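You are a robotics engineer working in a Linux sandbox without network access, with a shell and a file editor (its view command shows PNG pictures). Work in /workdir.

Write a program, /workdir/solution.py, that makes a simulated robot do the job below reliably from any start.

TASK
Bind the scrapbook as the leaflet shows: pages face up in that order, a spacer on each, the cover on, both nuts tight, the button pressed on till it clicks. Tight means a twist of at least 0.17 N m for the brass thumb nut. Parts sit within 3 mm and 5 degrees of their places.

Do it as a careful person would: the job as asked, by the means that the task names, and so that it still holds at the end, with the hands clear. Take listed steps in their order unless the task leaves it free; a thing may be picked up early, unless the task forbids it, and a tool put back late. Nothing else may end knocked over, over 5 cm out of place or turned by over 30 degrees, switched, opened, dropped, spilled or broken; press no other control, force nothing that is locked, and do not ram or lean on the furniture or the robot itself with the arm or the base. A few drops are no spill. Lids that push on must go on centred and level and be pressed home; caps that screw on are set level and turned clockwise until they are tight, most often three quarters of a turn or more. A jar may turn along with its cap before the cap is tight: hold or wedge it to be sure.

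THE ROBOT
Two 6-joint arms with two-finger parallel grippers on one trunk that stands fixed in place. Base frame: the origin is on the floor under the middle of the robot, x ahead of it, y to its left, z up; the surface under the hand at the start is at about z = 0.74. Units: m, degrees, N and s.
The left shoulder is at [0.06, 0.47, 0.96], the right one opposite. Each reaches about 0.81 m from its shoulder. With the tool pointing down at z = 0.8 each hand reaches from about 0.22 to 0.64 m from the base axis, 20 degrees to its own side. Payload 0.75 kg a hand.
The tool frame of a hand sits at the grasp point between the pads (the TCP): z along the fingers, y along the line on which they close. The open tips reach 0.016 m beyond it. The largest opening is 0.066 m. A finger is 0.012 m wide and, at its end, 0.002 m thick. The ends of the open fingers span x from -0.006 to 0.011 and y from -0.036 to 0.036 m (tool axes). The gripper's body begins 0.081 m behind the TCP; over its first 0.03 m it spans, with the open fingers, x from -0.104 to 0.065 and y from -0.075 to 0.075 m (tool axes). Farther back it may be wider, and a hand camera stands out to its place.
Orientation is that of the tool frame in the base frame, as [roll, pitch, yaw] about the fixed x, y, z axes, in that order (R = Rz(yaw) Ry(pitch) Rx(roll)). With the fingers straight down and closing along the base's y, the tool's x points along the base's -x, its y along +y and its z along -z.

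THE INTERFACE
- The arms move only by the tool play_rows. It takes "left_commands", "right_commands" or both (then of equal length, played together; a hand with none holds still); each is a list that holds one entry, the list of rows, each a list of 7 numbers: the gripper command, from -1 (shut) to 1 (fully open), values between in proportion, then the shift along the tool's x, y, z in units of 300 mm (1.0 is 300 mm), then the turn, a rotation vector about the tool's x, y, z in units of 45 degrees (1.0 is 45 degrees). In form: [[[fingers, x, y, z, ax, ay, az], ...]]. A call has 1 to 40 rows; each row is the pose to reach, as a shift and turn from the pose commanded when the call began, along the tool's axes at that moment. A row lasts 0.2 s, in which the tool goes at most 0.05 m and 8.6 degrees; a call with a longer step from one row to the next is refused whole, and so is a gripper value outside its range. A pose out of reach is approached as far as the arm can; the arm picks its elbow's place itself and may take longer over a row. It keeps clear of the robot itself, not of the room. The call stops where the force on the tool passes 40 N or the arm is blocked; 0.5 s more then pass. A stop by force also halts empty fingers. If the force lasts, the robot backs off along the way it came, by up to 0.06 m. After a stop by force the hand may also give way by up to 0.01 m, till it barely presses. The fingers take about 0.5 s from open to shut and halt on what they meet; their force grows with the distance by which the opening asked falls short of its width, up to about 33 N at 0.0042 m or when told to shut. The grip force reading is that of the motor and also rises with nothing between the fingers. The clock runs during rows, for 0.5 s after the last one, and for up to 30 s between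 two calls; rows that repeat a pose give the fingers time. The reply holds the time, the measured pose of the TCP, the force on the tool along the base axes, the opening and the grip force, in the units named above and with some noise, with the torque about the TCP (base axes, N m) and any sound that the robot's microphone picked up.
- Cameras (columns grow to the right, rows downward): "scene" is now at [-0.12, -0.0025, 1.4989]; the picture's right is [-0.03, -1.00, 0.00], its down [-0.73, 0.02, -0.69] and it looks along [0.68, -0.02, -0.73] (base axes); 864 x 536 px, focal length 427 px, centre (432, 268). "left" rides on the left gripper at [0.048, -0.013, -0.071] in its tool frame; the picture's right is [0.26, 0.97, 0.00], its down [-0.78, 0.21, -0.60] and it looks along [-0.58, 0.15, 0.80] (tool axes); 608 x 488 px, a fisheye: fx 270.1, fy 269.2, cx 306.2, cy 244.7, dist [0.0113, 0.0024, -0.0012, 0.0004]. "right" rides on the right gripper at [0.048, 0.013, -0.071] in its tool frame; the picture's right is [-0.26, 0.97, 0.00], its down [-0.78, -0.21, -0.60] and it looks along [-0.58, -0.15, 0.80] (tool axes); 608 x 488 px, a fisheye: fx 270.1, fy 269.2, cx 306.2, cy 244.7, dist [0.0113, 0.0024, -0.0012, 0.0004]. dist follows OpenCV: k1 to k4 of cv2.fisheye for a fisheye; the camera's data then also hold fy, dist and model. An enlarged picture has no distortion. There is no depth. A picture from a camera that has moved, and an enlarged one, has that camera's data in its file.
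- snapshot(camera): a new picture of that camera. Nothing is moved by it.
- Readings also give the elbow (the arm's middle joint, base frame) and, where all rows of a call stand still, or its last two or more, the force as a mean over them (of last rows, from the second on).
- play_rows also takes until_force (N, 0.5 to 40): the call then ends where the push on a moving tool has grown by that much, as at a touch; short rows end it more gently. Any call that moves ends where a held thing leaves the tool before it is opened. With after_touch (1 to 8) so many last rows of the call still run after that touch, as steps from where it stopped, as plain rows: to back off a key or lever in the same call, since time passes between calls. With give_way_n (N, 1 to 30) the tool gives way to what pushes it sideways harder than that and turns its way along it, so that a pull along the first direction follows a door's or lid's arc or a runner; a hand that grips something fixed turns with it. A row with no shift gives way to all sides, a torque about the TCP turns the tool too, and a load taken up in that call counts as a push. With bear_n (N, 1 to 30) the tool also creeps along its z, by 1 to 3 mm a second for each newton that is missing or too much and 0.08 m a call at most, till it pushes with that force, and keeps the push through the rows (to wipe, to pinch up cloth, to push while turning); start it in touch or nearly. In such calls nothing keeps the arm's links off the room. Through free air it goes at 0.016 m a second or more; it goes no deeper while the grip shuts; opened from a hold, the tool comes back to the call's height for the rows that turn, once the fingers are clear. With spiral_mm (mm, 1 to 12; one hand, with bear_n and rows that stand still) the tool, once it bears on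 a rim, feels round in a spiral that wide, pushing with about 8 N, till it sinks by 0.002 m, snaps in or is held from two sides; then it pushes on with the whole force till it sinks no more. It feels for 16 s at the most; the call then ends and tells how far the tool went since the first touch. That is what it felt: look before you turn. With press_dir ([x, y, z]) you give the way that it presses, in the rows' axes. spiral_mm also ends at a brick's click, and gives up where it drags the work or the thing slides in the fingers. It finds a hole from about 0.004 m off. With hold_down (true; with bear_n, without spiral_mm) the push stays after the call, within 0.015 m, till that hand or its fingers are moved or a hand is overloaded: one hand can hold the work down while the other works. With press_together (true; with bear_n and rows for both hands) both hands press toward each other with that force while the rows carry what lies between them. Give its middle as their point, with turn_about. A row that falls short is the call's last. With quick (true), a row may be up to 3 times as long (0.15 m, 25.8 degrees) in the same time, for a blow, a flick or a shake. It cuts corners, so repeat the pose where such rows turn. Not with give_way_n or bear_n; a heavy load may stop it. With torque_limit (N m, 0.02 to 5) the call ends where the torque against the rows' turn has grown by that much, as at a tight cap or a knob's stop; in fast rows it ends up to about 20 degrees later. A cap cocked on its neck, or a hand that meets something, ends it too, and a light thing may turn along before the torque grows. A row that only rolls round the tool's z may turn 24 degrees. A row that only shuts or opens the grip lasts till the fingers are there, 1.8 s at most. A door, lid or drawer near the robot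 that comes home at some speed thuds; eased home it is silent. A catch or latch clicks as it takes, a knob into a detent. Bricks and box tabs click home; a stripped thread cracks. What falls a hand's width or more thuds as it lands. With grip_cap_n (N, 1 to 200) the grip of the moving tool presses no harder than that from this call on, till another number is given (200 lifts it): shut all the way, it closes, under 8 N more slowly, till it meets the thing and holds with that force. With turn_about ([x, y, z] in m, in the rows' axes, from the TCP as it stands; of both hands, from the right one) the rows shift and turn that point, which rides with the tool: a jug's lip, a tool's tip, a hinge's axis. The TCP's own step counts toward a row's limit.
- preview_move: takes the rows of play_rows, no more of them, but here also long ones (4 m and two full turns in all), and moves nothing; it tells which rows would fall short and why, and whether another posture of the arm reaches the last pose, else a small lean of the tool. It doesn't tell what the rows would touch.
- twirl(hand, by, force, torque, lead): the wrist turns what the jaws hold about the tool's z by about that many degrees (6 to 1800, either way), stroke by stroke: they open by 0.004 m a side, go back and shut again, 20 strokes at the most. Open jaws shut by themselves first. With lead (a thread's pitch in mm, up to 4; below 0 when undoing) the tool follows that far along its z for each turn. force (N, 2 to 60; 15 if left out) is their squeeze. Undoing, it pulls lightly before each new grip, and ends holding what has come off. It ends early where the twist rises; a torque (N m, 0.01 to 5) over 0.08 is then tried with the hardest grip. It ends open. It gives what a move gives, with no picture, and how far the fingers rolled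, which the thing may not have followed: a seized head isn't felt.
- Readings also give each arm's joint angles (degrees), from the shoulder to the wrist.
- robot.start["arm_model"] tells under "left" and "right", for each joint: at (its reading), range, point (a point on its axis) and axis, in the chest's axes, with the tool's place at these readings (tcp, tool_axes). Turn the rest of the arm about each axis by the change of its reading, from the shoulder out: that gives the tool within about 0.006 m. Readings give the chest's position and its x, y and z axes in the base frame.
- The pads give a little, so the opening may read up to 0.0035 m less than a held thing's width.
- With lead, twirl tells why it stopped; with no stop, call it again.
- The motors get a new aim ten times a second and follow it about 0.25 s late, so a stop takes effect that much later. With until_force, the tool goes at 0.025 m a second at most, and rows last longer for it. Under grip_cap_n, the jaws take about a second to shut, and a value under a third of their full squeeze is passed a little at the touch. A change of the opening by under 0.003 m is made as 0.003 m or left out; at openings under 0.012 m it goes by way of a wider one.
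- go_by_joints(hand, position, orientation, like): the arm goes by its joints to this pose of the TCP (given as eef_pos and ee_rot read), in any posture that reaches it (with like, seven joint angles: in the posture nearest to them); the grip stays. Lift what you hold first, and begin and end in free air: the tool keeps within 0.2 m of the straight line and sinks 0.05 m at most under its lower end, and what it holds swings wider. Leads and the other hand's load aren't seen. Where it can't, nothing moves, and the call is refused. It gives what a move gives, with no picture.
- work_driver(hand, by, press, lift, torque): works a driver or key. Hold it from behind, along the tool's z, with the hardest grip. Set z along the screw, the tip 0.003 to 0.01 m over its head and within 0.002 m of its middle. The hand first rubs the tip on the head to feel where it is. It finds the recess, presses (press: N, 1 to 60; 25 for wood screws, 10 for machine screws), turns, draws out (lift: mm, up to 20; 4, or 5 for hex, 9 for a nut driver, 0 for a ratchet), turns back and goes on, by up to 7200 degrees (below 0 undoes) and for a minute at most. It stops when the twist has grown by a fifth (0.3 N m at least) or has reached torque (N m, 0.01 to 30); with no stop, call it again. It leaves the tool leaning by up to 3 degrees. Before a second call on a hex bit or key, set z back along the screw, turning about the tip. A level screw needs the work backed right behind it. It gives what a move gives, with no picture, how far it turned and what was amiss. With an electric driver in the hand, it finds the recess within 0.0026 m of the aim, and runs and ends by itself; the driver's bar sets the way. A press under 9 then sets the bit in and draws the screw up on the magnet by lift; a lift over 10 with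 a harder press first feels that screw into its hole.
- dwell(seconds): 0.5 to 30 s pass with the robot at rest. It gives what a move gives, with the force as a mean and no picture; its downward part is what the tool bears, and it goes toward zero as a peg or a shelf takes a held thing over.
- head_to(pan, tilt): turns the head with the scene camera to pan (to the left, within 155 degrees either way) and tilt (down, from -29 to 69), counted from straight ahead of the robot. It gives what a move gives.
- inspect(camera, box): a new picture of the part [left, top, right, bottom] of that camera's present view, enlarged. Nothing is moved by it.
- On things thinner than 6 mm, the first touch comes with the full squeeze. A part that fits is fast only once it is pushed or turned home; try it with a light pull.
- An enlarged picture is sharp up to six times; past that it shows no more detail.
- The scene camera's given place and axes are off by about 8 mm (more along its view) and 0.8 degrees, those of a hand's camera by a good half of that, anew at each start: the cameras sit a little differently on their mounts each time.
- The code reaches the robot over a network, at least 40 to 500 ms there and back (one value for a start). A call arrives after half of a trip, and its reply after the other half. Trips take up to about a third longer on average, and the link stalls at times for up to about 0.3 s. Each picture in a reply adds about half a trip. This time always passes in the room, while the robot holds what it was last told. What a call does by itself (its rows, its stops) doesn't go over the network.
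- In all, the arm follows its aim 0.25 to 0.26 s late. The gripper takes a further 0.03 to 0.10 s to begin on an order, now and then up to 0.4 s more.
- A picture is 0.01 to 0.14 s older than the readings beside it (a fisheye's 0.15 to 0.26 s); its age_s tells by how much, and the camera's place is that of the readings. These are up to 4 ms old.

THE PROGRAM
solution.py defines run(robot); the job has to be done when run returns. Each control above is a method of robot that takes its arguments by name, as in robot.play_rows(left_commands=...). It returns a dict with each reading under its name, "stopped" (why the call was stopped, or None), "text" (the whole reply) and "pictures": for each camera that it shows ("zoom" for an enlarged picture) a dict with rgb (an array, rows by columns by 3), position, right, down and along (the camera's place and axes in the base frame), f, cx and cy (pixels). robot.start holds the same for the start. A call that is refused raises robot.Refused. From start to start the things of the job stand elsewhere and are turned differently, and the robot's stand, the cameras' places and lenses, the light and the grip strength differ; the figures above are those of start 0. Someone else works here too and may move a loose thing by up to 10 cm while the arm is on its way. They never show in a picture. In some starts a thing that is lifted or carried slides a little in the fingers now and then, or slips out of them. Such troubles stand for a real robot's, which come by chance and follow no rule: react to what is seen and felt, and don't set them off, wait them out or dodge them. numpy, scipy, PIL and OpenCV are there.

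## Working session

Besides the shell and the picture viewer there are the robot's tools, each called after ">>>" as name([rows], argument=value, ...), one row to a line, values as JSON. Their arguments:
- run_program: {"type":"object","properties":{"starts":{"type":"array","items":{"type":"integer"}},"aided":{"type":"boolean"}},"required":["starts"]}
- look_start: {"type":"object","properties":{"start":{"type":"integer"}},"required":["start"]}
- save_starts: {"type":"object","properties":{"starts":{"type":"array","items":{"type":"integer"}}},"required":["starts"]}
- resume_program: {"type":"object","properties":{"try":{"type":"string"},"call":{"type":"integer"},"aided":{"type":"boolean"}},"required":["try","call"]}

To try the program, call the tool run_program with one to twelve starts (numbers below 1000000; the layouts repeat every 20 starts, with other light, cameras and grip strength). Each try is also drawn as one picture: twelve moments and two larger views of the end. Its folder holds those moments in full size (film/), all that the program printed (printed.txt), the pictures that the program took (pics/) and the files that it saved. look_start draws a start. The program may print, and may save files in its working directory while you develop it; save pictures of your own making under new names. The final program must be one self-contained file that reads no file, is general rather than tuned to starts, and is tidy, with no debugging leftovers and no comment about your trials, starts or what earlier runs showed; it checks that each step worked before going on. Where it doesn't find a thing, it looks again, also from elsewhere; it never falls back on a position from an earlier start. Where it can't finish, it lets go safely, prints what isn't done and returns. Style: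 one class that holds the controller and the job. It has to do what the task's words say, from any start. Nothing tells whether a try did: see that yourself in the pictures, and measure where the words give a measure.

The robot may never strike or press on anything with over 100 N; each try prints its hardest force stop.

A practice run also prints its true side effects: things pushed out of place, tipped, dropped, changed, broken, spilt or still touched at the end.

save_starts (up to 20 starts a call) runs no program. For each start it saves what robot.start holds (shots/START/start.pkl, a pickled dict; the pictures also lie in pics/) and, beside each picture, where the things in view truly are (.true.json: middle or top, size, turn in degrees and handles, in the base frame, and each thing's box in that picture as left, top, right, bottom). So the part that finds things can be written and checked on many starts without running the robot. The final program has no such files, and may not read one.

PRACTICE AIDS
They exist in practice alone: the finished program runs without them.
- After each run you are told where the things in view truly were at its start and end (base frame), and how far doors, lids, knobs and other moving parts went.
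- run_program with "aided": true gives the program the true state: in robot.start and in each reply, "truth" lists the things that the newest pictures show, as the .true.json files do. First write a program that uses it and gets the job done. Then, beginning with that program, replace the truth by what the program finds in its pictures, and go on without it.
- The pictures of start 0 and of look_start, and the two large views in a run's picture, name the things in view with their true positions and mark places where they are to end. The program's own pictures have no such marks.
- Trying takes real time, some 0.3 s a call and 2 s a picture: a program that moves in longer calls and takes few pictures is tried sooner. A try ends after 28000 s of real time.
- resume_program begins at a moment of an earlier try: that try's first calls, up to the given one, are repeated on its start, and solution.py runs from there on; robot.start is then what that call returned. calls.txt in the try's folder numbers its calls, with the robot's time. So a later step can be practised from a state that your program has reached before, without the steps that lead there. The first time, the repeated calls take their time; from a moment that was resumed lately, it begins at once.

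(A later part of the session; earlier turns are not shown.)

```bash
cd /workdir; cat src/40_job.py
```

```text
    # ------------------------------------------------------------ taking and laying down

    def boxes(self, but=None):
        """What a hand or a part must keep clear of. The board and the table are set a little lower than they are."""
        book = self.book
        boxes = [STAND, (pose((0.5, 0, TABLE_TOP - 0.053)), (1, 2, 0.1)), (self.board @ pose((0, 0, -0.0085)), BOARD),
                 (book, (0.162, 0.122, 0.001)), (book @ pose((0, 0, self.stack / 2)), (*SHEET[:2], self.stack + 0.016)),
                 (book @ pose((SPINE, 0, POST_TOP / 2)), (0.006, 2 * HOLE_OFFSET + 0.006, POST_TOP))]
        boxes += [(self.board @ pose((*peg, 0.004)), (0.005, 0.005, 0.008)) for peg in PEGS]
        return boxes + [box_of(kind, at) for kind, poses in self.parts.items() for at in poses if at is not but]

    def sight(self, view, kind, at):
        """The pose of a part that should lie about there, or None."""
        near = {'spacer': spread_of(2.5, 2, 1.5, 2)} | dict.fromkeys(ROUND, spread_of(3, 0.7, 0.7, 0))
        found = fit(view, MODELS[kind], at, near.get(kind, spread_of(2.5, 1.5, 1, 2)))
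        if found.share < 0.75 or tilt_of(at) > 6 * DEG:
            guesses = [at @ pose(turn=(roll * DEG, 0, 0)) for roll in ((0, -12, 12) if kind == 'spacer' else (0,))]
            other = best_fit(view, MODELS[kind], guesses, spread_of(4, 5, 7, 3 * (kind not in ROUND)), 100)
            found = other if other.share > max(0.7, found.share + 0.06) else found
        self.trace('sight', view, kind, at, found)
        return found.at if found.share > 0.6 and found.count > 30 else None

    def come_over(self, arm, goal):
        """Brings the open hand to a little above the goal, with the other hand out of the way."""
        self.park(self.right if arm is self.left else self.left)
        arm.opening = OPEN
        self.travel(arm, shifted(goal, z=0.065), hold=0)

    def reach_for(self, grasp, kind, at):
        """Brings the open fingers down round the part, checking its place on the way. Gives its pose, or None."""
        arm = grasp.arm
        self.come_over(arm, at @ grasp.grip)
        for _ in range(4):
            planned = at @ grasp.grip
            off = self.settle(arm, shifted(planned, z=0.028), within=0.001 if kind == 'nut' else 0.0015)
            self.play((arm, []), hold=0)
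            at = self.sight(self.hand_view(arm), kind, at)
            if at is None:
                return None
            at = levelled(at)
            change = twist_of(inverse(planned) @ at @ grasp.grip)
            if off < 0.003 and np.linalg.norm(change[:2]) < 0.002 and np.linalg.norm(change[3:]) < 2.5 * DEG:
                self.set_grip(arm, grasp.opening)
                short = self.lower(arm, at @ grasp.grip)
                self.trace('lowered', arm, at @ grasp.grip)
                if short < 0.003:
                    return at
                self.let_go(arm, grasp.opening)
                break
        return None

    def take(self, grasp, kind, listed):
        """Picks the part up. False where it is not there or did not come along."""
        arm, at = grasp.arm, self.reach_for(grasp, kind, listed)
        if at is None:
            return False
        held = inverse(self.tool(arm)) @ at
        self.set_grip(arm, 0)
        if -0.006 < arm.gap - WIDTHS[kind] < 0.004:
            self.play((arm, [(shifted(arm.aim, z=0.03), 0.01)]), hold=0)
            if arm.gap > EMPTY:
                self.parts[kind] = [other for other in self.parts[kind] if other is not listed]
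                arm.load = Record(kind=kind, held=shifted(held, y=-(held @ grasp.grip)[1, 3]), source=at)
                return True
        self.trace('missed', kind, arm.gap * 1e3)
        self.let_go(arm, grasp.opening)
        return False

    def let_go(self, arm, opening):
        arm.load = None
        self.set_grip(arm, opening)
        self.play((arm, [(shifted(arm.aim, z=0.03), 0.01), (shifted(arm.aim, z=0.06), 0.02)]), hold=0)

    def check_load(self, arm):
        """Looks how the part sits in the hand now. False if it has slipped out."""
        if arm.gap < EMPTY:
            self.trace('LOST', arm.load.kind, self.tool(arm)[:3, 3] * 1e3)
            arm.load = None
            return False
        view, tool, load = self.hand_view(arm), self.tool(arm), arm.load
        free = (1, 1, 1, 0.4, 0.4, 0) if load.kind in ROUND else 1
        near, far = (fit(view, MODELS[load.kind], tool @ load.held, spread * free, 80)
                     for spread in (spread_of(1.5, 0.8, 0.7, 1.2), spread_of(4, 4, 6, 6)))
        found = far if far.share > near.share + 0.08 else near
        self.trace('held' if found is near else 'SLID', view, load.kind, tool @ load.held, found)
        if found.share > 0.65 and found.count > 25:
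            load.held = inverse(tool) @ found.at
        return True

    @staticmethod
    def carrying(arm, at):
        """The tool pose that puts the held part there, and the point in the tool frame that has to be exact."""
        return at @ inverse(arm.load.held), carry(arm.load.held, HOLES[arm.load.kind])

    def free_place(self, grasp, kind, listed, anywhere, shun=None):
        """Where the part can be laid with that grasp so that the left hand gets it best, or None.

        A place that the left hand does not reach counts only if it may go anywhere. A sheet may go on free risers.
        """
        (size, middle), held = BOXES[kind], inverse(grasp.grip)
        height = SHEET[2] if kind in SHEETS else size[2] / 2 - middle
        level = [flat((x, y, height), yaw * DEG) for x in np.arange(-0.12, 0.121, 0.01)
                 for y in np.arange(-0.39, 0.391, 0.01) for yaw in range(0, 360, 30)]
        raised = [flat(riser[:3, 3], yaw * DEG) for riser in self.risers for yaw in range(0, 360, 30) if kind in SHEETS]
        places = self.board @ np.array(level + raised)
        if shun is not None:
            places = places[np.linalg.norm(places[:, :2, 3] - shun, axis=1) > ROOM]
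        cost = strain(grasp.arm, places @ grasp.grip)
        places, cost = places[cost < np.inf], cost[cost < np.inf]
        taking = np.min([strain(self.left, places @ grip) + price + HOP * (not final)
                         for final in (True, False) for grip, price in grasps(kind, final)], axis=0)
        cost += 3 * stretch(self.left, places) + np.minimum(taking, 2 if anywhere else np.inf)
        margin = {'spacer': (0.012, 0.03), 'nut': (0.03, 0.03), 'button': (0.03, 0.03)}.get(kind, (0.012, 0.012))
        outline, hand = grid(*np.add(size[:2], margin), count=21), carry(inverse(held), hand_points(WIDTHS[kind] + 0.01))
        boxes = self.boxes(but=listed)
        risers = [(self.board @ riser @ pose((0, 0, -0.007)), RISERS) for riser in self.risers]
        for at in places[np.argsort(cost)[:np.isfinite(cost).sum()]]:
            below = carry(at, outline) * (1, 1, 0) + (0, 0, BOARD_TOP + 0.003)
            on_risers = at[2, 3] > BOARD_TOP + height + 0.003
            if (over(self.board, BOARD, corners_of(box_of(kind, at)), 0.012).all()
                    and clearance(below, boxes[3:] + risers * (not on_risers)) > 0 and clearance(carry(at, hand), boxes) > 0.002):
                return at
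        return None

    def lay_down(self, arm, at):
        """Lays the held part at that place. False if it was lost on the way."""
        kind = arm.load.kind
        self.travel(arm, self.carrying(arm, shifted(at, z=0.065))[0])
        if not self.check_load(arm):
            return False
        self.settle(arm, *self.carrying(arm, shifted(at, z=0.028)), within=0.002)
        self.lower(arm, *self.carrying(arm, shifted(at, z=0.001)))
        self.trace('laid', arm, *self.carrying(arm, shifted(at, z=0.001)))
        kept = arm.gap > EMPTY
        self.let_go(arm, WIDTHS[kind] + 0.01)
        self.parts[kind].append(at)
        return kept

    def choose(self, kind, poses, seats=()):
        """The best grasp on one of these parts, counting the hops that it leaves to do, and that part's pose."""
        ways = [(self.left, seats, 0)] * bool(seats) + [(self.left, (), HOP), (self.right, (), 2 * HOP)]
        choices = [(best_grasp(arm, kind, at, self.boxes(but=at), targets), at, hops) for at in poses for arm, targets, hops in ways]
        self.trace('choose', kind, np.array([choice[0].cost for choice in choices]))
        return min(choices, key=lambda choice: choice[0].cost + choice[2] - 20 * choice[1][1, 3])[:2]

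    def topple(self, at):
        """Takes a spacer that stands on edge by its top, tilts it towards the board's middle and lets it fall flat."""
        way = at[:3, 2] * (1, 1, 0) * np.sign(at[:3, 2] @ (self.board - at)[:3, 3])
        above = flat(at[:3, 3] + (0, 0, 0.004), np.arctan2(at[1, 0], at[0, 0]))
        grasp = min((best_grasp(arm, 'spacer', above, self.boxes(but=at)) for arm in self.arms.values()), key=lambda grasp: grasp.cost)
        if grasp.cost == np.inf:
            return
        grasp.grip = inverse(at) @ above @ grasp.grip
        arm, at = grasp.arm, self.reach_for(grasp, 'spacer', at)
        if at is not None:
            self.set_grip(arm, 0)
            foot = at[:3, 3] - (0, 0, SPACER[1] / 2)
            tilted = pose(foot + (0, 0, 0.004), np.cross((0, 0, 1), way) * 35 * DEG) @ pose(-foot) @ self.tool(arm)
            self.play((arm, [(shifted(arm.aim, z=0.025), 0.01), (self.aim_for(arm, shifted(tilted, z=0.025)), 0.01)]))
            self.lower(arm, tilted)
            self.trace('tilted', arm, tilted)
            self.let_go(arm, 0.022)

    def improve(self, kind, at, anywhere=False):
        """Lays a part that lies too far or awkwardly somewhere better. False where the parts must be sought anew.

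        Where there is no grasp on it or no room for it, the small part that is most in the way goes first.
        """
        if kind == 'spacer' and tilt_of(at) > 60 * DEG:
            self.topple(at)
            return False
        spot = PASSING if self.choose(kind, [at])[0].cost < np.inf else at[:2, 3]
        others = [(np.linalg.norm(other[:2, 3] - spot), name, other) for name, other in self.small_parts() if other is not at]
        moves = [(kind, at, anywhere, None)] + [(name, other, True, spot) for distance, name, other
                                                in sorted(others, key=lambda other: other[0]) if distance < ROOM]
        for kind, at, anywhere, shun in moves:
            grasp = self.choose(kind, [at])[0]
            place = self.free_place(grasp, kind, at, anywhere, shun) if grasp.cost < np.inf else None
            if place is not None:
                self.trace('hop', kind, grasp.arm.hand, at[:3, 3] * 1e3, place[:3, 3] * 1e3)
                return self.take(grasp, kind, at) and self.lay_down(grasp.arm, place)
        return False

    def small_parts(self):
        return [(kind, at) for kind in ('spacer', *ROUND) for at in self.parts[kind]]

    def fetch(self, kind, seats):
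        """Gets a part into the left hand, fit for one of the seats. Gives that seat."""
        for _ in range(12):
            if not self.parts[kind]:
                self.seek(kind)
            grasp, at = self.choose(kind, self.parts[kind], seats)
            if grasp.seats and grasp.cost < np.inf:
                if self.take(grasp, kind, at):
                    return min(seats, key=lambda seat: strain(self.left, seat @ grasp.grip))
            elif self.improve(kind, at):
                continue
            self.survey()
        raise Unfinished(f'the {NAMES[kind]} could not be picked up')

    # ------------------------------------------------------------ the board

    def touch_end(self, arm):
        """Brings the shut fingers, their flat backs upright, down beside the board's end. Gives their pose in touch."""
        boxes, gap = self.boxes()[3:], 0.008
        tools = [self.board @ hand_down((x, arm.side * (BOARD[1] / 2 + gap), 0.005 - BOARD[2]), -arm.side * np.pi / 2, 10 * DEG)
                 @ pose((0, 0, -TIP)) for x in sorted(np.arange(-0.1, 0.11, 0.005), key=abs)]
        tool = max(tools, key=lambda tool: min(0.015, clearance(carry(tool, hand_points(0)), boxes)))
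        arm.opening = 0
        self.travel(arm, shifted(tool, z=0.07), hold=0)
        for away in (0, 0.005, 0.010):
            self.settle(arm, shifted(tool, y=arm.side * away, z=0.035), within=0.002)
            if self.lower(arm, shifted(tool, y=arm.side * away)) < 0.003:
                return shifted(tool, y=-arm.side * gap)
            self.play((arm, [(shifted(arm.aim, z=0.05), 0.02)]), hold=0)
        raise Unfinished('the fingers do not get down beside the board')

    def leave_end(self, arm):
        slack = self.aim_at(arm, arm.q)
        away = shifted(slack, y=arm.side * 0.012)
        self.play((arm, [(slack, 0.01), (away, 0.006), (shifted(away, z=0.08), 0.02)]), hold=0)

    def loaded_aim(self, arm, goal, stride):
        """The aim for a stride towards the goal under the present load, which keeps the joints off their aims."""
        shift, turn = self.miss(arm, goal, (0, 0, TIP))
        tip = carry(self.tool(arm), (0, 0, TIP))
        ahead = pose(tip + np.clip(shift * (0.7, 1, 0.4), -stride, stride), 0.5 * turn) @ pose(-tip) @ self.tool(arm)
        return chain(arm, readings_for(arm, ahead, arm.q) + solve(arm, arm.aim, arm.q) - arm.q)[0]

    def push_board(self, distance):
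        """Pushes the board along y with the hand at the end that it moves away from."""
        arm = self.right if distance > 0 else self.left
        goal = shifted(self.touch_end(arm), y=distance)
        for _ in range(int(abs(distance) / 0.02) + 8):
            if self.miss(arm, goal, (0, 0, TIP))[0][1] * np.sign(distance) < 0.004:
                break
            self.play((arm, [(self.loaded_aim(arm, goal, 0.025), 0.005)]), hold=0)
            self.trace('push', arm, goal, (0, 0, TIP))
        self.leave_end(arm)

    def draw_board(self, distance):
        """Moves the board along x, pinched by its ends between the two hands. Pushing forward, they tend to sink."""
        arms = self.left, self.right
        goals = [shifted(self.touch_end(arm), x=distance) for arm in arms]
        for stride in range(int(abs(distance) / 0.015) + 8):
            misses = [self.miss(arm, goal, (0, 0, TIP))[0] for arm, goal in zip(arms, goals)]
            if max(miss[0] * np.sign(distance) for miss in misses) < 0.005:
                break
            paths = []
            for arm, miss in zip(arms, misses):
                pinch = -arm.side * 0.03 - (arm.aim[1, 3] - self.aim_at(arm, arm.q)[1, 3])
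                pinched = shifted(arm.aim, y=pinch)
                rise = np.clip(miss[2] - 0.001, -0.003, 0.003) + 0.005 * (stride == 0 and distance > 0)
                paths.append((arm, [(pinched, 0.005), (shifted(pinched, x=np.clip(miss[0], -0.018, 0.018), z=rise), 0.003)]))
            self.play(*paths, hold=0)
            for arm, goal in zip(arms, goals):
                self.trace('draw', arm, goal, (0, 0, TIP))
        self.play(*[(arm, [(self.aim_at(arm, arm.q), 0.006)]) for arm in arms], hold=0)
        for arm in arms:
            self.leave_end(arm)

    def slide_board(self, axis, place):
        """Slides the board, with all that lies on it, along x or y till its middle is about there."""
        for _ in range(3):
            distance = place - self.board[axis, 3]
            if abs(distance) < (0.015, 0.025)[axis]:
                break
            (self.draw_board, self.push_board)[axis](distance)
            self.book = None
            self.survey()

    def gather(self):
        """Lays what lies beside the board or on its very edge further in, so that it comes along with the board."""
        for _ in range(10):
            astray = [(self.choose(kind, [at])[0].cost if tilt_of(at) < 25 * DEG else np.inf, kind, at)
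                      for kind, at in self.small_parts() if not over(self.board, np.subtract(BOARD, (0.024, 0.05, 0)), at[:3, 3])]
            if not astray:
                break
            cost, kind, at = min(astray, key=lambda part: part[0])
            if cost == np.inf and 0 < -BOARD[0] / 2 - (inverse(self.board) @ at)[0, 3] < 0.025:
                self.slide_board(0, self.board[0, 3] + 0.03)
            elif not self.improve(kind, at, anywhere=True):
                self.survey()

    # ------------------------------------------------------------ the stack

    def locate_book(self):
        """Measures the back cover and its posts closely, with the left hand's camera from several sides."""
        arm, found, spine = self.left, [], self.book @ pose((SPINE, 0, 0))
        model = np.vstack([posts_model(0.002), prism(oblong(*SHEET[:2]), 0, 0, 0.006, foot=False)])
        arm.opening = OPEN
        for x, y, lean in BOOK_LOOKOUTS:
            self.travel(arm, self.book @ hand_down((x, y, POST_TOP + 0.045), np.pi / 2, lean * DEG))
            view = self.hand_view(arm)
            seen = fit(view, model, self.book, spread_of(2, 1, 0.3, 1), 100)
            self.trace('posts', view, model, self.book, seen)
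            if seen.share > 0.7:
                found.append(twist_of(inverse(spine) @ seen.at @ pose((SPINE, 0, 0))))
        if len(found) < 2:
            raise Unfinished('the back cover with its posts is not to be seen')
        self.book = spine @ step(np.median(found, axis=0) * (1, 1, 1, 0, 0, 1)) @ pose((-SPINE, 0, 0))

    def hover(self, at):
        """Settles the part in the left hand at that pose, however it sits in the fingers. False if it is lost."""
        arm = self.left
        self.travel(arm, self.carrying(arm, shifted(at, z=0.035))[0])
        for attempt in range(4):
            before = self.carrying(arm, at)[1]
            if not self.check_load(arm):
                return False
            if attempt and np.linalg.norm((self.carrying(arm, at)[1] - before)[:2]) < 0.0007:
                break
            self.settle(arm, *self.carrying(arm, at), within=0.0006)
            self.trace('settled', arm, *self.carrying(arm, at))
            self.play((arm, []), hold=0)
        return True

    def slip_over(self, tips, depth):
        """Lowers the held part by that depth over the pins, whose tips it meets at the given pose. False if it won't go."""
        arm = self.left
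        for x, y in SEARCH:
            aimed = shifted(tips, x, y)
            if not self.hover(shifted(aimed, z=0.010)):
                break
            self.lower(arm, *self.carrying(arm, shifted(aimed, z=0.002)))
            goal, holes = self.carrying(arm, shifted(aimed, z=-depth))
            self.trace('at tips', arm, goal, holes)
            short = self.lower(arm, goal, holes, stride=0.005, play=0.0005)
            self.trace('threaded', arm, goal, holes)
            if not self.check_load(arm):
                break
            if short < 0.003 and abs((self.tool(arm)[:3, :3] @ (self.carrying(arm, aimed)[1] - holes))[2]) < 0.003:
                return True
            self.play((arm, [(shifted(arm.aim, z=0.03), 0.005)]), hold=0)
        return False

    def in_place(self, kind, at):
        """Whether the left hand's camera shows the part at that pose on the book."""
        arm = self.left
        arm.opening = OPEN
        for x, lean in ((0.0, 0), (-0.03, 15)):
            self.travel(arm, hand_down((at[0, 3] + x, at[1, 3], TRAVEL), 0, lean * DEG))
            view = self.hand_view(arm)
            found = self.sight(view, kind, at)
            if (found is not None and (kind not in SHEETS or has_colour(balanced(view, self.board, 1), kind, found))
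                    and np.linalg.norm(carry(found, HOLES[kind]) - carry(at, HOLES[kind])) < 0.004
                    and np.linalg.norm(twist_of(inverse(at) @ found)[3:]) < 5 * DEG):
                return True
        return False

    def bring(self, kind, seats, pins, depth):
        """Gets a part that deep onto pins that stand that high over its seats. Gives the seat that it is over.

        The hand still holds it then, unless it has slipped out and fallen into place.
        """
        arm = self.left
        for _ in range(6):
            seat = self.fetch(kind, seats)
            if self.slip_over(shifted(seat, z=pins), depth):
                return seat
            if arm.load:
                self.lay_down(arm, arm.load.source)
            self.survey()
            if len(self.parts[kind]) < self.wanted[kind] and self.in_place(kind, shifted(seat, z=(pins - depth) * (kind in ROUND))):
                return seat
        raise Unfinished(f'the {NAMES[kind]} does not go on')

    def stack_up(self, kind):
        """Threads the next sheet or spacer onto the posts and leaves it on the stack."""
        arm, top = self.left, self.book @ pose((0, 0, self.stack))
        seats = [top @ flat((SPINE, 0, SPACER[2] / 2), yaw) for yaw in (-np.pi / 2, np.pi / 2)] if kind == 'spacer' else [top @ pose((0, 0, SHEET[2]))]
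        for _ in range(3):
            seat = self.bring(kind, seats, POST_TOP - self.stack, 0.009)
            if arm.load:
                self.lower(arm, *self.carrying(arm, shifted(seat, z=0.001)), play=0.001)
                self.trace('seated', arm, *self.carrying(arm, shifted(seat, z=0.001)))
                self.let_go(arm, WIDTHS[kind] + 0.012)
            if self.in_place(kind, seat):
                break
            self.survey()
            if len(self.parts[kind]) < self.wanted[kind]:
                break
        else:
            raise Unfinished(f'the {NAMES[kind]} does not stay on the posts')
        self.stack += SPACER[2] if kind == 'spacer' else SHEET[2]
        self.wanted[kind] -= 1
```

```bash
cd /workdir; cat src/30_control.py; cat src/45_finish.py src/50_run.py
```

```text
# ---------------------------------------------------------------- the controller and the job

# Openings: the widest, one that is clear of a nut, and one under which the hand is empty.
OPEN, LOOSE, EMPTY = 0.066, 0.034, 0.004
TRAVEL = 0.905
PARK = (0.30, 0.47, 1.05)
# Where the hands look at the board from to calibrate: x, y (to the hand's own side), z, yaw and lean.
LOOKOUTS = [(0.38, 0.27, 0.97, 0, 0), (0.42, 0.34, 0.89, 0, 0), (0.46, 0.28, 0.88, 0, 25), (0.43, 0.22, 0.88, 80, 0),
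            (0.40, 0.22, 0.88, -10, -10), (0.43, 0.22, 0.88, -100, 0), (0.42, 0.12, 0.89, 0, 0),
            (0.42, 0.06, 0.89, -35, 22), (0.33, 0.05, 0.89, 20, 0)]
# Where the left hand looks at the book from: x and y in the book's frame, and lean.
BOOK_LOOKOUTS = [(0.0, -0.015, 12), (-0.03, 0.0, 12), (-0.06, -0.02, 20), (-0.06, 0.0, 12), (-0.09, -0.01, 0)]
# Half a stroke of the wrist on a nut, the twist aimed at and the least that counts as tight.
ROLL, FIRM, TIGHT = 165 * DEG, 0.27, 0.21
SEARCH = np.array([(0, 0), (0, 0), (0, 1.5), (0, -1.5), (1.5, 0), (-1.5, 0)]) * MM


class Scrapbook:
    def __init__(self, robot):
        self.robot = robot
        self.arms = {hand: new_arm(robot.start, hand) for hand in HANDS}
        self.left, self.right = self.arms['left'], self.arms['right']
        self.heard = ''
        self.note(robot.start)
        for arm in self.arms.values():
            arm.aim = arm.read
        self.scene = self.board = self.book = self.home = None
        self.parts, self.risers, self.order, self.faults = {}, [], (), []
        self.stack = 0.001
        self.wanted = dict.fromkeys(SHEETS, 1) | {'spacer': len(PAGES), 'nut': 2, 'button': 1}

    def trace(self, *details):
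        pass

    # ------------------------------------------------------------ moving

    def note(self, reply):
        self.reply = reply
        self.heard += str(reply.get('heard', ''))
        for hand, arm in self.arms.items():
            arm.read = read_pose(reply, hand)
            arm.q = solve(arm, arm.read, np.radians(reply[hand + '_joint angles'])[JOINTS])
            arm.gap = reply[hand + '_finger_gap']
            arm.force = np.array(reply.get(hand + '_mean force', reply[hand + '_wrist_force']))

    def play(self, *paths, hold=3, **options):
        """Plays (arm, legs) paths together; a leg is an aim and the longest step to it. False if it was stopped."""
        tracks = []
        for arm, legs in paths:
            track = [arm.aim]
            for aim, pace in legs:
                change = twist_of(inverse(track[-1]) @ aim)
                swing = (20 if np.abs(change[:5]).max() < 1e-9 else 8) * DEG
                count = int(np.ceil(max(np.linalg.norm(change[:3]) / pace, np.linalg.norm(change[3:]) / swing) - 1e-6))
                track += [between(track[-1], aim, (k + 1) / count) for k in range(count)]
            tracks.append(track[1:] or track)
        length = max(map(len, tracks)) + hold
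        tracks = [track + track[-1:] * (length - len(track)) for track in tracks]
        for first in range(0, length, 40):
            rows = {arm.hand + '_commands': [[[2 * arm.opening / OPEN - 1, *map(float, twist_of(inverse(arm.aim) @ aim) / ROW)]
                                              for aim in track[first:first + 40]]]
                    for (arm, _), track in zip(paths, tracks)}
            self.note(self.robot.play_rows(**rows, **options))
            for (arm, _), track in zip(paths, tracks):
                arm.aim = track[first:first + 40][-1]
            behind = np.array([twist_of(inverse(arm.read) @ arm.aim) for arm, _ in paths])
            if self.reply['stopped'] or (np.linalg.norm(behind.reshape(-1, 2, 3), axis=2) > (0.08, 15 * DEG)).any():
                self.trace('behind', self.reply['text'][-250:].replace('\n', ' '))
                for arm, _ in paths:
                    arm.aim = arm.read
                return False
        return True

    @staticmethod
    def aim_at(arm, q):
        """The command with which the arm, coming from above, rests at about these readings."""
        return chain(arm, q + arm.lag)[0]

    def aim_for(self, arm, goal):
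        return self.aim_at(arm, posture_for(arm, goal))

    @staticmethod
    def tool(arm):
        return true_tool(arm, arm.q)

    def way_to(self, arm, goal):
        """Legs that rise clear of everything on the board, cross over and come down to the goal."""
        q = posture_for(arm, goal)
        aim = self.aim_at(arm, q)
        start = shifted(arm.aim, z=max(0, TRAVEL - self.tool(arm)[2, 3]))
        end = shifted(aim, z=max(0, TRAVEL - goal[2, 3]))
        legs = [(start, 0.02), (end, 0.04), (aim, 0.03)]
        if abs(q[5] - arm.q[5]) > 90 * DEG:
            legs.insert(1, (pose((start + end)[:3, 3] / 2, chain(arm, (q + arm.q) / 2)[0][:3, :3]), 0.04))
        return legs

    def travel(self, arm, goal, hold=3):
        if not any(self.play((arm, self.way_to(arm, goal)), hold=hold) for _ in range(3)):
            raise Unfinished(f'the {arm.hand} hand is held up on its way')

    def park(self, *arms):
        paths = [(arm, self.way_to(arm, hand_down(np.multiply(PARK, (1, arm.side, 1))))) for arm in arms
                 if np.linalg.norm(arm.read[:3, 3] - np.multiply(PARK, (1, arm.side, 1))) > 0.06]
        if paths:
            self.play(*paths)

    def miss(self, arm, goal, point):
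        """By how much the point (tool frame) and the tool's axes are off the goal, in the base frame."""
        tool = self.tool(arm)
        return carry(goal, point) - carry(tool, point), twist_of(pose(turn=goal[:3, :3] @ tool[:3, :3].T))[3:]

    def settle(self, arm, goal, point=(0, 0, 0), within=0.0008, rounds=7):
        """Brings the tool to a goal in free air. The joints stick, so it comes in the same way anew after each correction."""
        aim = self.aim_for(arm, goal)
        outward = np.r_[goal[:2, 3] - arm.base[:2, 3], 0]
        outward /= np.linalg.norm(outward)
        start = 0.004 * outward + 0.007 * arm.side * np.cross((0, 0, 1), outward) + (0, 0, 0.035)
        for attempt in range(rounds):
            self.play((arm, [(shifted(aim, *start), 0.03), (shifted(aim, z=0.015), 0.012), (aim, 0.006)]), hold=2)
            shift, turn = self.miss(arm, goal, point)
            square = np.linalg.norm(turn) < (0.6 + 0.1 * attempt) * DEG
            if square and np.linalg.norm(shift[:2]) < within and abs(shift[2]) < 0.003:
                break
            pivot = carry(aim, point)
            turn = np.zeros(3) if square else turn
            aim = pose(pivot + shift * (1 if attempt < 2 else 0.6), turn) @ pose(-pivot) @ aim
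        arm.lag = solve(arm, arm.aim, arm.q) - arm.q
        return np.linalg.norm(shift[:2])

    def lower(self, arm, goal, point=(0, 0, 0), stride=0.015, play=0.0):
        """Goes down to a goal right under the tool, steering sideways. Gives the height that it could not go."""
        stalled = 0
        for _ in range(14):
            shift = self.miss(arm, goal, point)[0]
            if shift[2] > -0.0005 or stalled > 0.008:
                break
            down = max(shift[2] * (0.8 if shift[2] < -0.004 else 1), -stride)
            steer = np.clip(0.5 * (shift[:2] - np.clip(shift[:2], -play, play)), -0.0015, 0.0015)
            if not self.play((arm, [(shifted(arm.aim, *steer, down), 0.004)]), hold=1):
                break
            stalled = max(0, stalled - down - (self.miss(arm, goal, point)[0][2] - shift[2]))
        return -self.miss(arm, goal, point)[0][2]

    def set_grip(self, arm, opening, **options):
        arm.opening = min(opening, OPEN)
        self.play((arm, []), hold=3, **options)

    # ------------------------------------------------------------ looking

    def hand_view(self, arm):
        picture = self.robot.snapshot(camera=arm.hand)['pictures'][arm.hand]
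        view = new_view(picture, true_camera(arm, arm.q))
        hide_fingers(view, self.tool(arm), arm.gap)
        return view

    def scene_view(self):
        """The work area, pieced together from enlarged pictures of the head's camera."""
        corners = project(self.scene, np.array([(x, y, BOARD_TOP) for x in (0.21, 0.68) for y in (-0.62, 0.68)]))
        height, width = self.scene.clear.shape
        tile = np.array([width // 3, height // 3])
        low, high = np.maximum(corners.min(axis=0), 0), np.minimum(corners.max(axis=0), (width, height))
        counts = np.ceil((high - low) / tile - 0.1).astype(int).clip(1, 3)
        low = np.clip((low + high - counts * tile) // 2, 0, (width, height) - counts * tile).astype(int)
        tiles = [[self.robot.inspect(camera='scene', box=[*map(int, corner), *map(int, corner + tile)])['pictures']['zoom']
                  for corner in (low + tile * (column, row) for column in range(counts[0]))] for row in range(counts[1])]
        rgb = np.vstack([np.hstack([picture['rgb'] for picture in row]) for row in tiles])
        return new_view(tiles[0][0], self.scene.frame, rgb)

    def aim_head(self):
        self.note(self.robot.head_to(pan=0, tilt=48))
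        picture = self.robot.snapshot(camera='scene')['pictures']['scene']
        self.scene = new_view(picture, camera_pose(picture))

    def survey(self):
        """Finds the board and the parts. The first time, the level board also sets the head's camera right."""
        self.park(self.left, self.right)
        view = self.scene_view()
        board = find_board(view)
        if board is None:
            raise Unfinished('the project board is not to be seen')
        if self.board is None:
            eye = view.frame[:3, 3]
            righting = pose(eye, flat((0, 0, 0), yaw_of(board))[:3, :3] @ board[:3, :3].T) @ pose(-eye)
            righting = shifted(righting, z=BOARD_TOP - (righting @ board)[2, 3])
            view.frame = self.scene.frame = righting @ view.frame
            board = righting @ board
        self.board = flat((*moved_to_height(view, board[:3, 3], BOARD_TOP)[:2], BOARD_TOP), yaw_of(board))
        self.book = self.board @ FRAME if self.book is None else self.book
        self.parts = self.parts_in(view)
        self.trace('survey', view)
        return view

    def parts_in(self, view):
        """The loose parts in a view. While some are missing, it is searched again as if the light had another cast."""
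        bound = self.stack + NUT[1]
        hide(view, corners_of((self.book @ pose((0, 0, bound / 2)), (*SHEET[:2], bound))))
        parts = {kind: [] for kind in self.wanted}
        for cast in CASTS:
            if any(len(parts[kind]) < count for kind, count in self.wanted.items()):
                found = find_parts(balanced(view, self.board, cast), self.board)
                parts = {kind: max(poses, found[kind][:self.wanted[kind]], key=len) for kind, poses in parts.items()}
        return {kind: [levelled(upright(at)) for at in poses] for kind, poses in parts.items()}

    def seek(self, kind):
        """Looks for a part that is not listed: with the head's camera anew, then with the hands' all along the board."""
        self.survey()
        for arm, y in [(arm, y) for arm in self.arms.values() for y in (0.42, 0.26, 0.10)]:
            if self.parts[kind]:
                break
            self.come_over(arm, hand_down((0.42, y * arm.side, 0.88)))
            self.play((arm, []))
            view = self.hand_view(arm)
            self.parts[kind] = self.parts_in(view)[kind]
            self.trace('survey', view)
        if not self.parts[kind]:
            raise Unfinished(f'the {NAMES[kind]} is not to be seen')

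    def read_leaflet(self, view):
        """The order of the pages, from an enlarged picture of the leaflet that stands behind the board."""
        gain, size = wood_gain(view, self.board), np.array(self.scene.clear.shape[::-1])
        for y, z in ((0, 0.13), (0, 0.18), (-0.18, 0.13), (0.18, 0.13), (-0.36, 0.13), (0.36, 0.13)):
            middle = project(self.scene, carry(self.board, [(0.33, y, z)]))[0]
            corner = np.clip(middle - size / 6, 0, size - size // 3).astype(int)
            picture = self.robot.inspect(camera='scene', box=[*map(int, corner), *map(int, corner + size // 3)])['pictures']['zoom']
            leaflet = new_view(picture, self.scene.frame)
            hide(leaflet, corners_of((self.board, (*BOARD[:2], 0.05))))
            orders = [order_in(leaflet.rgb * leaflet.clear[..., None] * gain * cast, picture['f']) for cast in CASTS]
            self.trace('leaflet', [order and ''.join(page[0] for page in order) for order in orders])
            if any(orders):
                return max(filter(None, orders), key=orders.count)
        raise Unfinished('the leaflet is not to be read')

    def calibrate_arms(self):
        """Learns where each tool and its camera truly are, from pictures of the things that the survey found."""
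        marks = [('board', self.board)] + [(kind, flat(at[:3, 3] * (1, 1, 0) + (0, 0, height), yaw_of(at)))
                                           for kind, height in RESTING.items() for at in self.parts[kind]
                                           if tilt_of(at) < 3 * DEG and abs(at[2, 3] - height) < 0.004]
        for arm in self.arms.values():
            for x, y, z, yaw, lean in LOOKOUTS:
                self.travel(arm, hand_down((x, y * arm.side, z), yaw * arm.side * DEG, lean * DEG))
                arm.sightings += sightings_in(self.hand_view(arm), arm, marks)
                if arm.sightings:
                    arm.residue = calibrate(arm, marks)
            self.park(arm)

    # ------------------------------------------------------------ the nuts and the button

    def straddle(self, seat, pad, depth):
        """Brings the left hand's fingers round the nut on its post, that far from the wrist's axis and below its seat."""
        arm = self.left
        heading = np.arctan2(*(seat[:2, 3] - arm.base[:2, 3])[::-1])
        goal = hand_down(seat[:3, 3] + (0, 0, TIP - depth), heading + 30 * DEG) @ pose((-pad, 0, 0))
        self.come_over(arm, goal)
        arm.opening = LOOSE
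        self.settle(arm, shifted(goal, z=0.028))
        self.lower(arm, goal)
        self.trace('straddle', arm, goal)

    def run_down(self):
        """Spins the nut between the fingers down its thread, stroke by stroke, till it bears on the cover."""
        arm, parts = self.left, np.linspace(0, 1, 15)
        for _ in range(10):
            turn = min(arm.q[5] + ROLL, 2 * ROLL)
            forth = [(0, 0.002, turn * part) for part in (0, *parts, 1)]
            back = [(LOOSE, 0, turn - 2 * ROLL * part) for part in parts]
            rows = [[2 * opening / OPEN - 1, *map(float, np.array([0, 0, push, 0, 0, roll]) / ROW)] for opening, push, roll in forth + back]
            self.note(self.robot.play_rows(left_commands=[rows], torque_limit=0.12))
            self.trace('stroke', self.tool(arm)[:3, 3] * 1e3, arm.q[5] / DEG, arm.force, arm.gap * 1e3)
            arm.aim = arm.read if self.reply['stopped'] else arm.aim @ pose(turn=(0, 0, turn - 2 * ROLL))
            if self.reply['stopped']:
                break
        self.let_go(arm, LOOSE)

    def tighten(self):
        """Turns the nut between the fingers on in small steps. Gives the greatest twist, less the wrist's own friction."""
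        arm, pad = self.left, pose((PAD / 2, 0, 0))

        def twist_after(turn):
            self.play((arm, [(arm.aim @ turn, 1)]), hold=1)
            return -np.dot(self.reply['left_moment'], arm.read[:3, 2])
        friction = np.mean([twist_after(pose(turn=(0, 0, 3 * DEG))) for _ in range(3)])
        self.set_grip(arm, 0)
        twists = [0.0]
        while len(twists) < 20 and max(twists) < FIRM and arm.gap > NUT[0] - 0.006:
            twists.append(twist_after(pad @ pose(turn=(0, 0, 4 * DEG)) @ inverse(pad)) - friction)
        self.trace('tighten', friction * 1e3, np.array(twists) * 1e3)
        self.let_go(arm, LOOSE)
        return max(twists)

    def make_tight(self, seat):
        """Tightens the nut over that seat; where it turns too easily, it is run further down first."""
        for _ in range(4):
            self.straddle(seat, 0.75 * PAD, KNURL)
            if self.tighten() > TIGHT:
                return True
            self.straddle(seat, NUT_PAD, 0.005)
            self.run_down()
        return False

    def screw_on(self):
        """Screws a nut onto each post, and tries the first again once the second has pressed the stack together."""
        seats = [self.book @ pose((SPINE, y, self.stack + NUT[1])) for y in (-HOLE_OFFSET, HOLE_OFFSET)]
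        for seat in seats:
            self.bring('nut', turned(seat), POST_TOP - self.stack, 0.006)
            self.wanted['nut'] -= 1
            if not self.left.load:
                self.straddle(seat, NUT_PAD, 0.005)
            self.run_down()
            if not self.make_tight(seat):
                self.faults.append('a nut does not get tight')
            elif not self.in_place('nut', seat):
                self.faults.append('a nut is tight but is not seen to sit on the cover')
        if not self.make_tight(seats[0]):
            self.faults.append('a nut does not stay tight')

    def find_stud(self):
        """The pose of the stud's top. The cover has some play on the posts."""
        arm, cover = self.left, self.book @ pose((0, 0, self.stack))
        self.come_over(arm, hand_down(carry(cover, STUD) - (0, 0, 0.025)))
        self.play((arm, []))
        view = self.hand_view(arm)
        found = fit(view, MODELS['cover'], cover, spread_of(1.5, 1, 0.5, 1))
        self.trace('sight', view, 'cover', cover, found)
        stud = (found.at if found.share > 0.55 else cover) @ pose(STUD)
        found = fit(view, MODELS['stud'], stud, spread_of(0.7, 0.3, 0.1, 0), 100)
        self.trace('sight', view, 'stud', stud, found)
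        return pose((found.at if found.share > 0.55 else stud)[:3, 3])

    def clicked(self):
        return 'snap' in self.heard or 'click' in self.heard

    def press_down(self):
        """Presses straight down with the left hand till something clicks, or as hard as is safe."""
        arm, start = self.left, self.tool(self.left)
        for _ in range(20):
            steer = np.clip(0.7 * self.miss(arm, start, (0, 0, TIP))[0][:2], -0.0015, 0.0015)
            if self.clicked() or arm.force[2] > 33 or not self.play((arm, [(shifted(arm.aim, *steer, -0.003), 0.003)]), hold=1):
                break
            self.trace('press', arm, start, (0, 0, TIP))
        self.play((arm, [(self.aim_at(arm, arm.q), 0.006)]), hold=0)

    def press_button(self):
        """Sets the button on its stud and presses it home. One that does not click is taken off and set anew."""
        arm, self.heard = self.left, ''
        for _ in range(3):
            if arm.load:
                self.lay_down(arm, arm.load.source)
            seat = self.bring('button', turned(shifted(self.find_stud(), z=BUTTON[1] - STUD[2])), STUD[2], 0.005)
            if not arm.load:
                self.straddle(seat, PAD, 0.005)
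                self.set_grip(arm, 0)
            self.press_down()
            if self.clicked() or not arm.load:
                break
        self.let_go(arm, BUTTON[0] + 0.010)
        self.wanted['button'] -= 1
        if not self.clicked():
            self.faults.append('the button does not click')
        elif not self.in_place('button', seat):
            self.faults.append('the button clicked but is not seen to sit on the cover')

    # ------------------------------------------------------------ the job

    def prepare(self):
        """Looks everything over and slides the board to where the left hand reaches the posts from straight above."""
        self.park(self.left, self.right)
        self.aim_head()
        view = self.survey()
        self.home = self.board[:2, 3].copy()
        self.order = self.read_leaflet(view)
        self.risers = [inverse(self.board) @ at for name in SHEETS for at in self.parts[name]]
        self.calibrate_arms()
        self.gather()
        self.slide_board(0, max(self.home[0] - 0.045, shoulder(self.left)[0] + 0.375))
        self.slide_board(1, 0.15)
        self.locate_book()

    def assemble(self):
        for page in self.order:
            self.stack_up(page)
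            self.stack_up('spacer')
        self.stack_up('cover')
        self.screw_on()
        self.press_button()

    def clear_up(self):
        """Lays down what a hand still holds and slides the board back to where it was."""
        for arm in self.arms.values():
            if arm.load:
                self.lay_down(arm, arm.load.source)
        if self.home is not None:
            self.park(self.left, self.right)
            for axis in (1, 0):
                self.slide_board(axis, self.home[axis])

    def attempt(self, *stages):
        try:
            for stage in stages:
                stage()
        except (Unfinished, self.robot.Refused) as trouble:
            self.faults.append(str(trouble))

    def bind(self):
        self.attempt(self.prepare, self.assemble)
        self.attempt(self.clear_up)
        self.attempt(lambda: self.park(self.left, self.right))
        missing = [f'{count} {NAMES[kind]}' for kind, count in self.wanted.items() if count]
        self.faults += ['not fitted: ' + ', '.join(missing)] * bool(missing)
        print('Not done: ' + '; '.join(self.faults) + '.' if self.faults else 'The scrapbook is bound.')


def run(robot):
    Scrapbook(robot).bind()
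```

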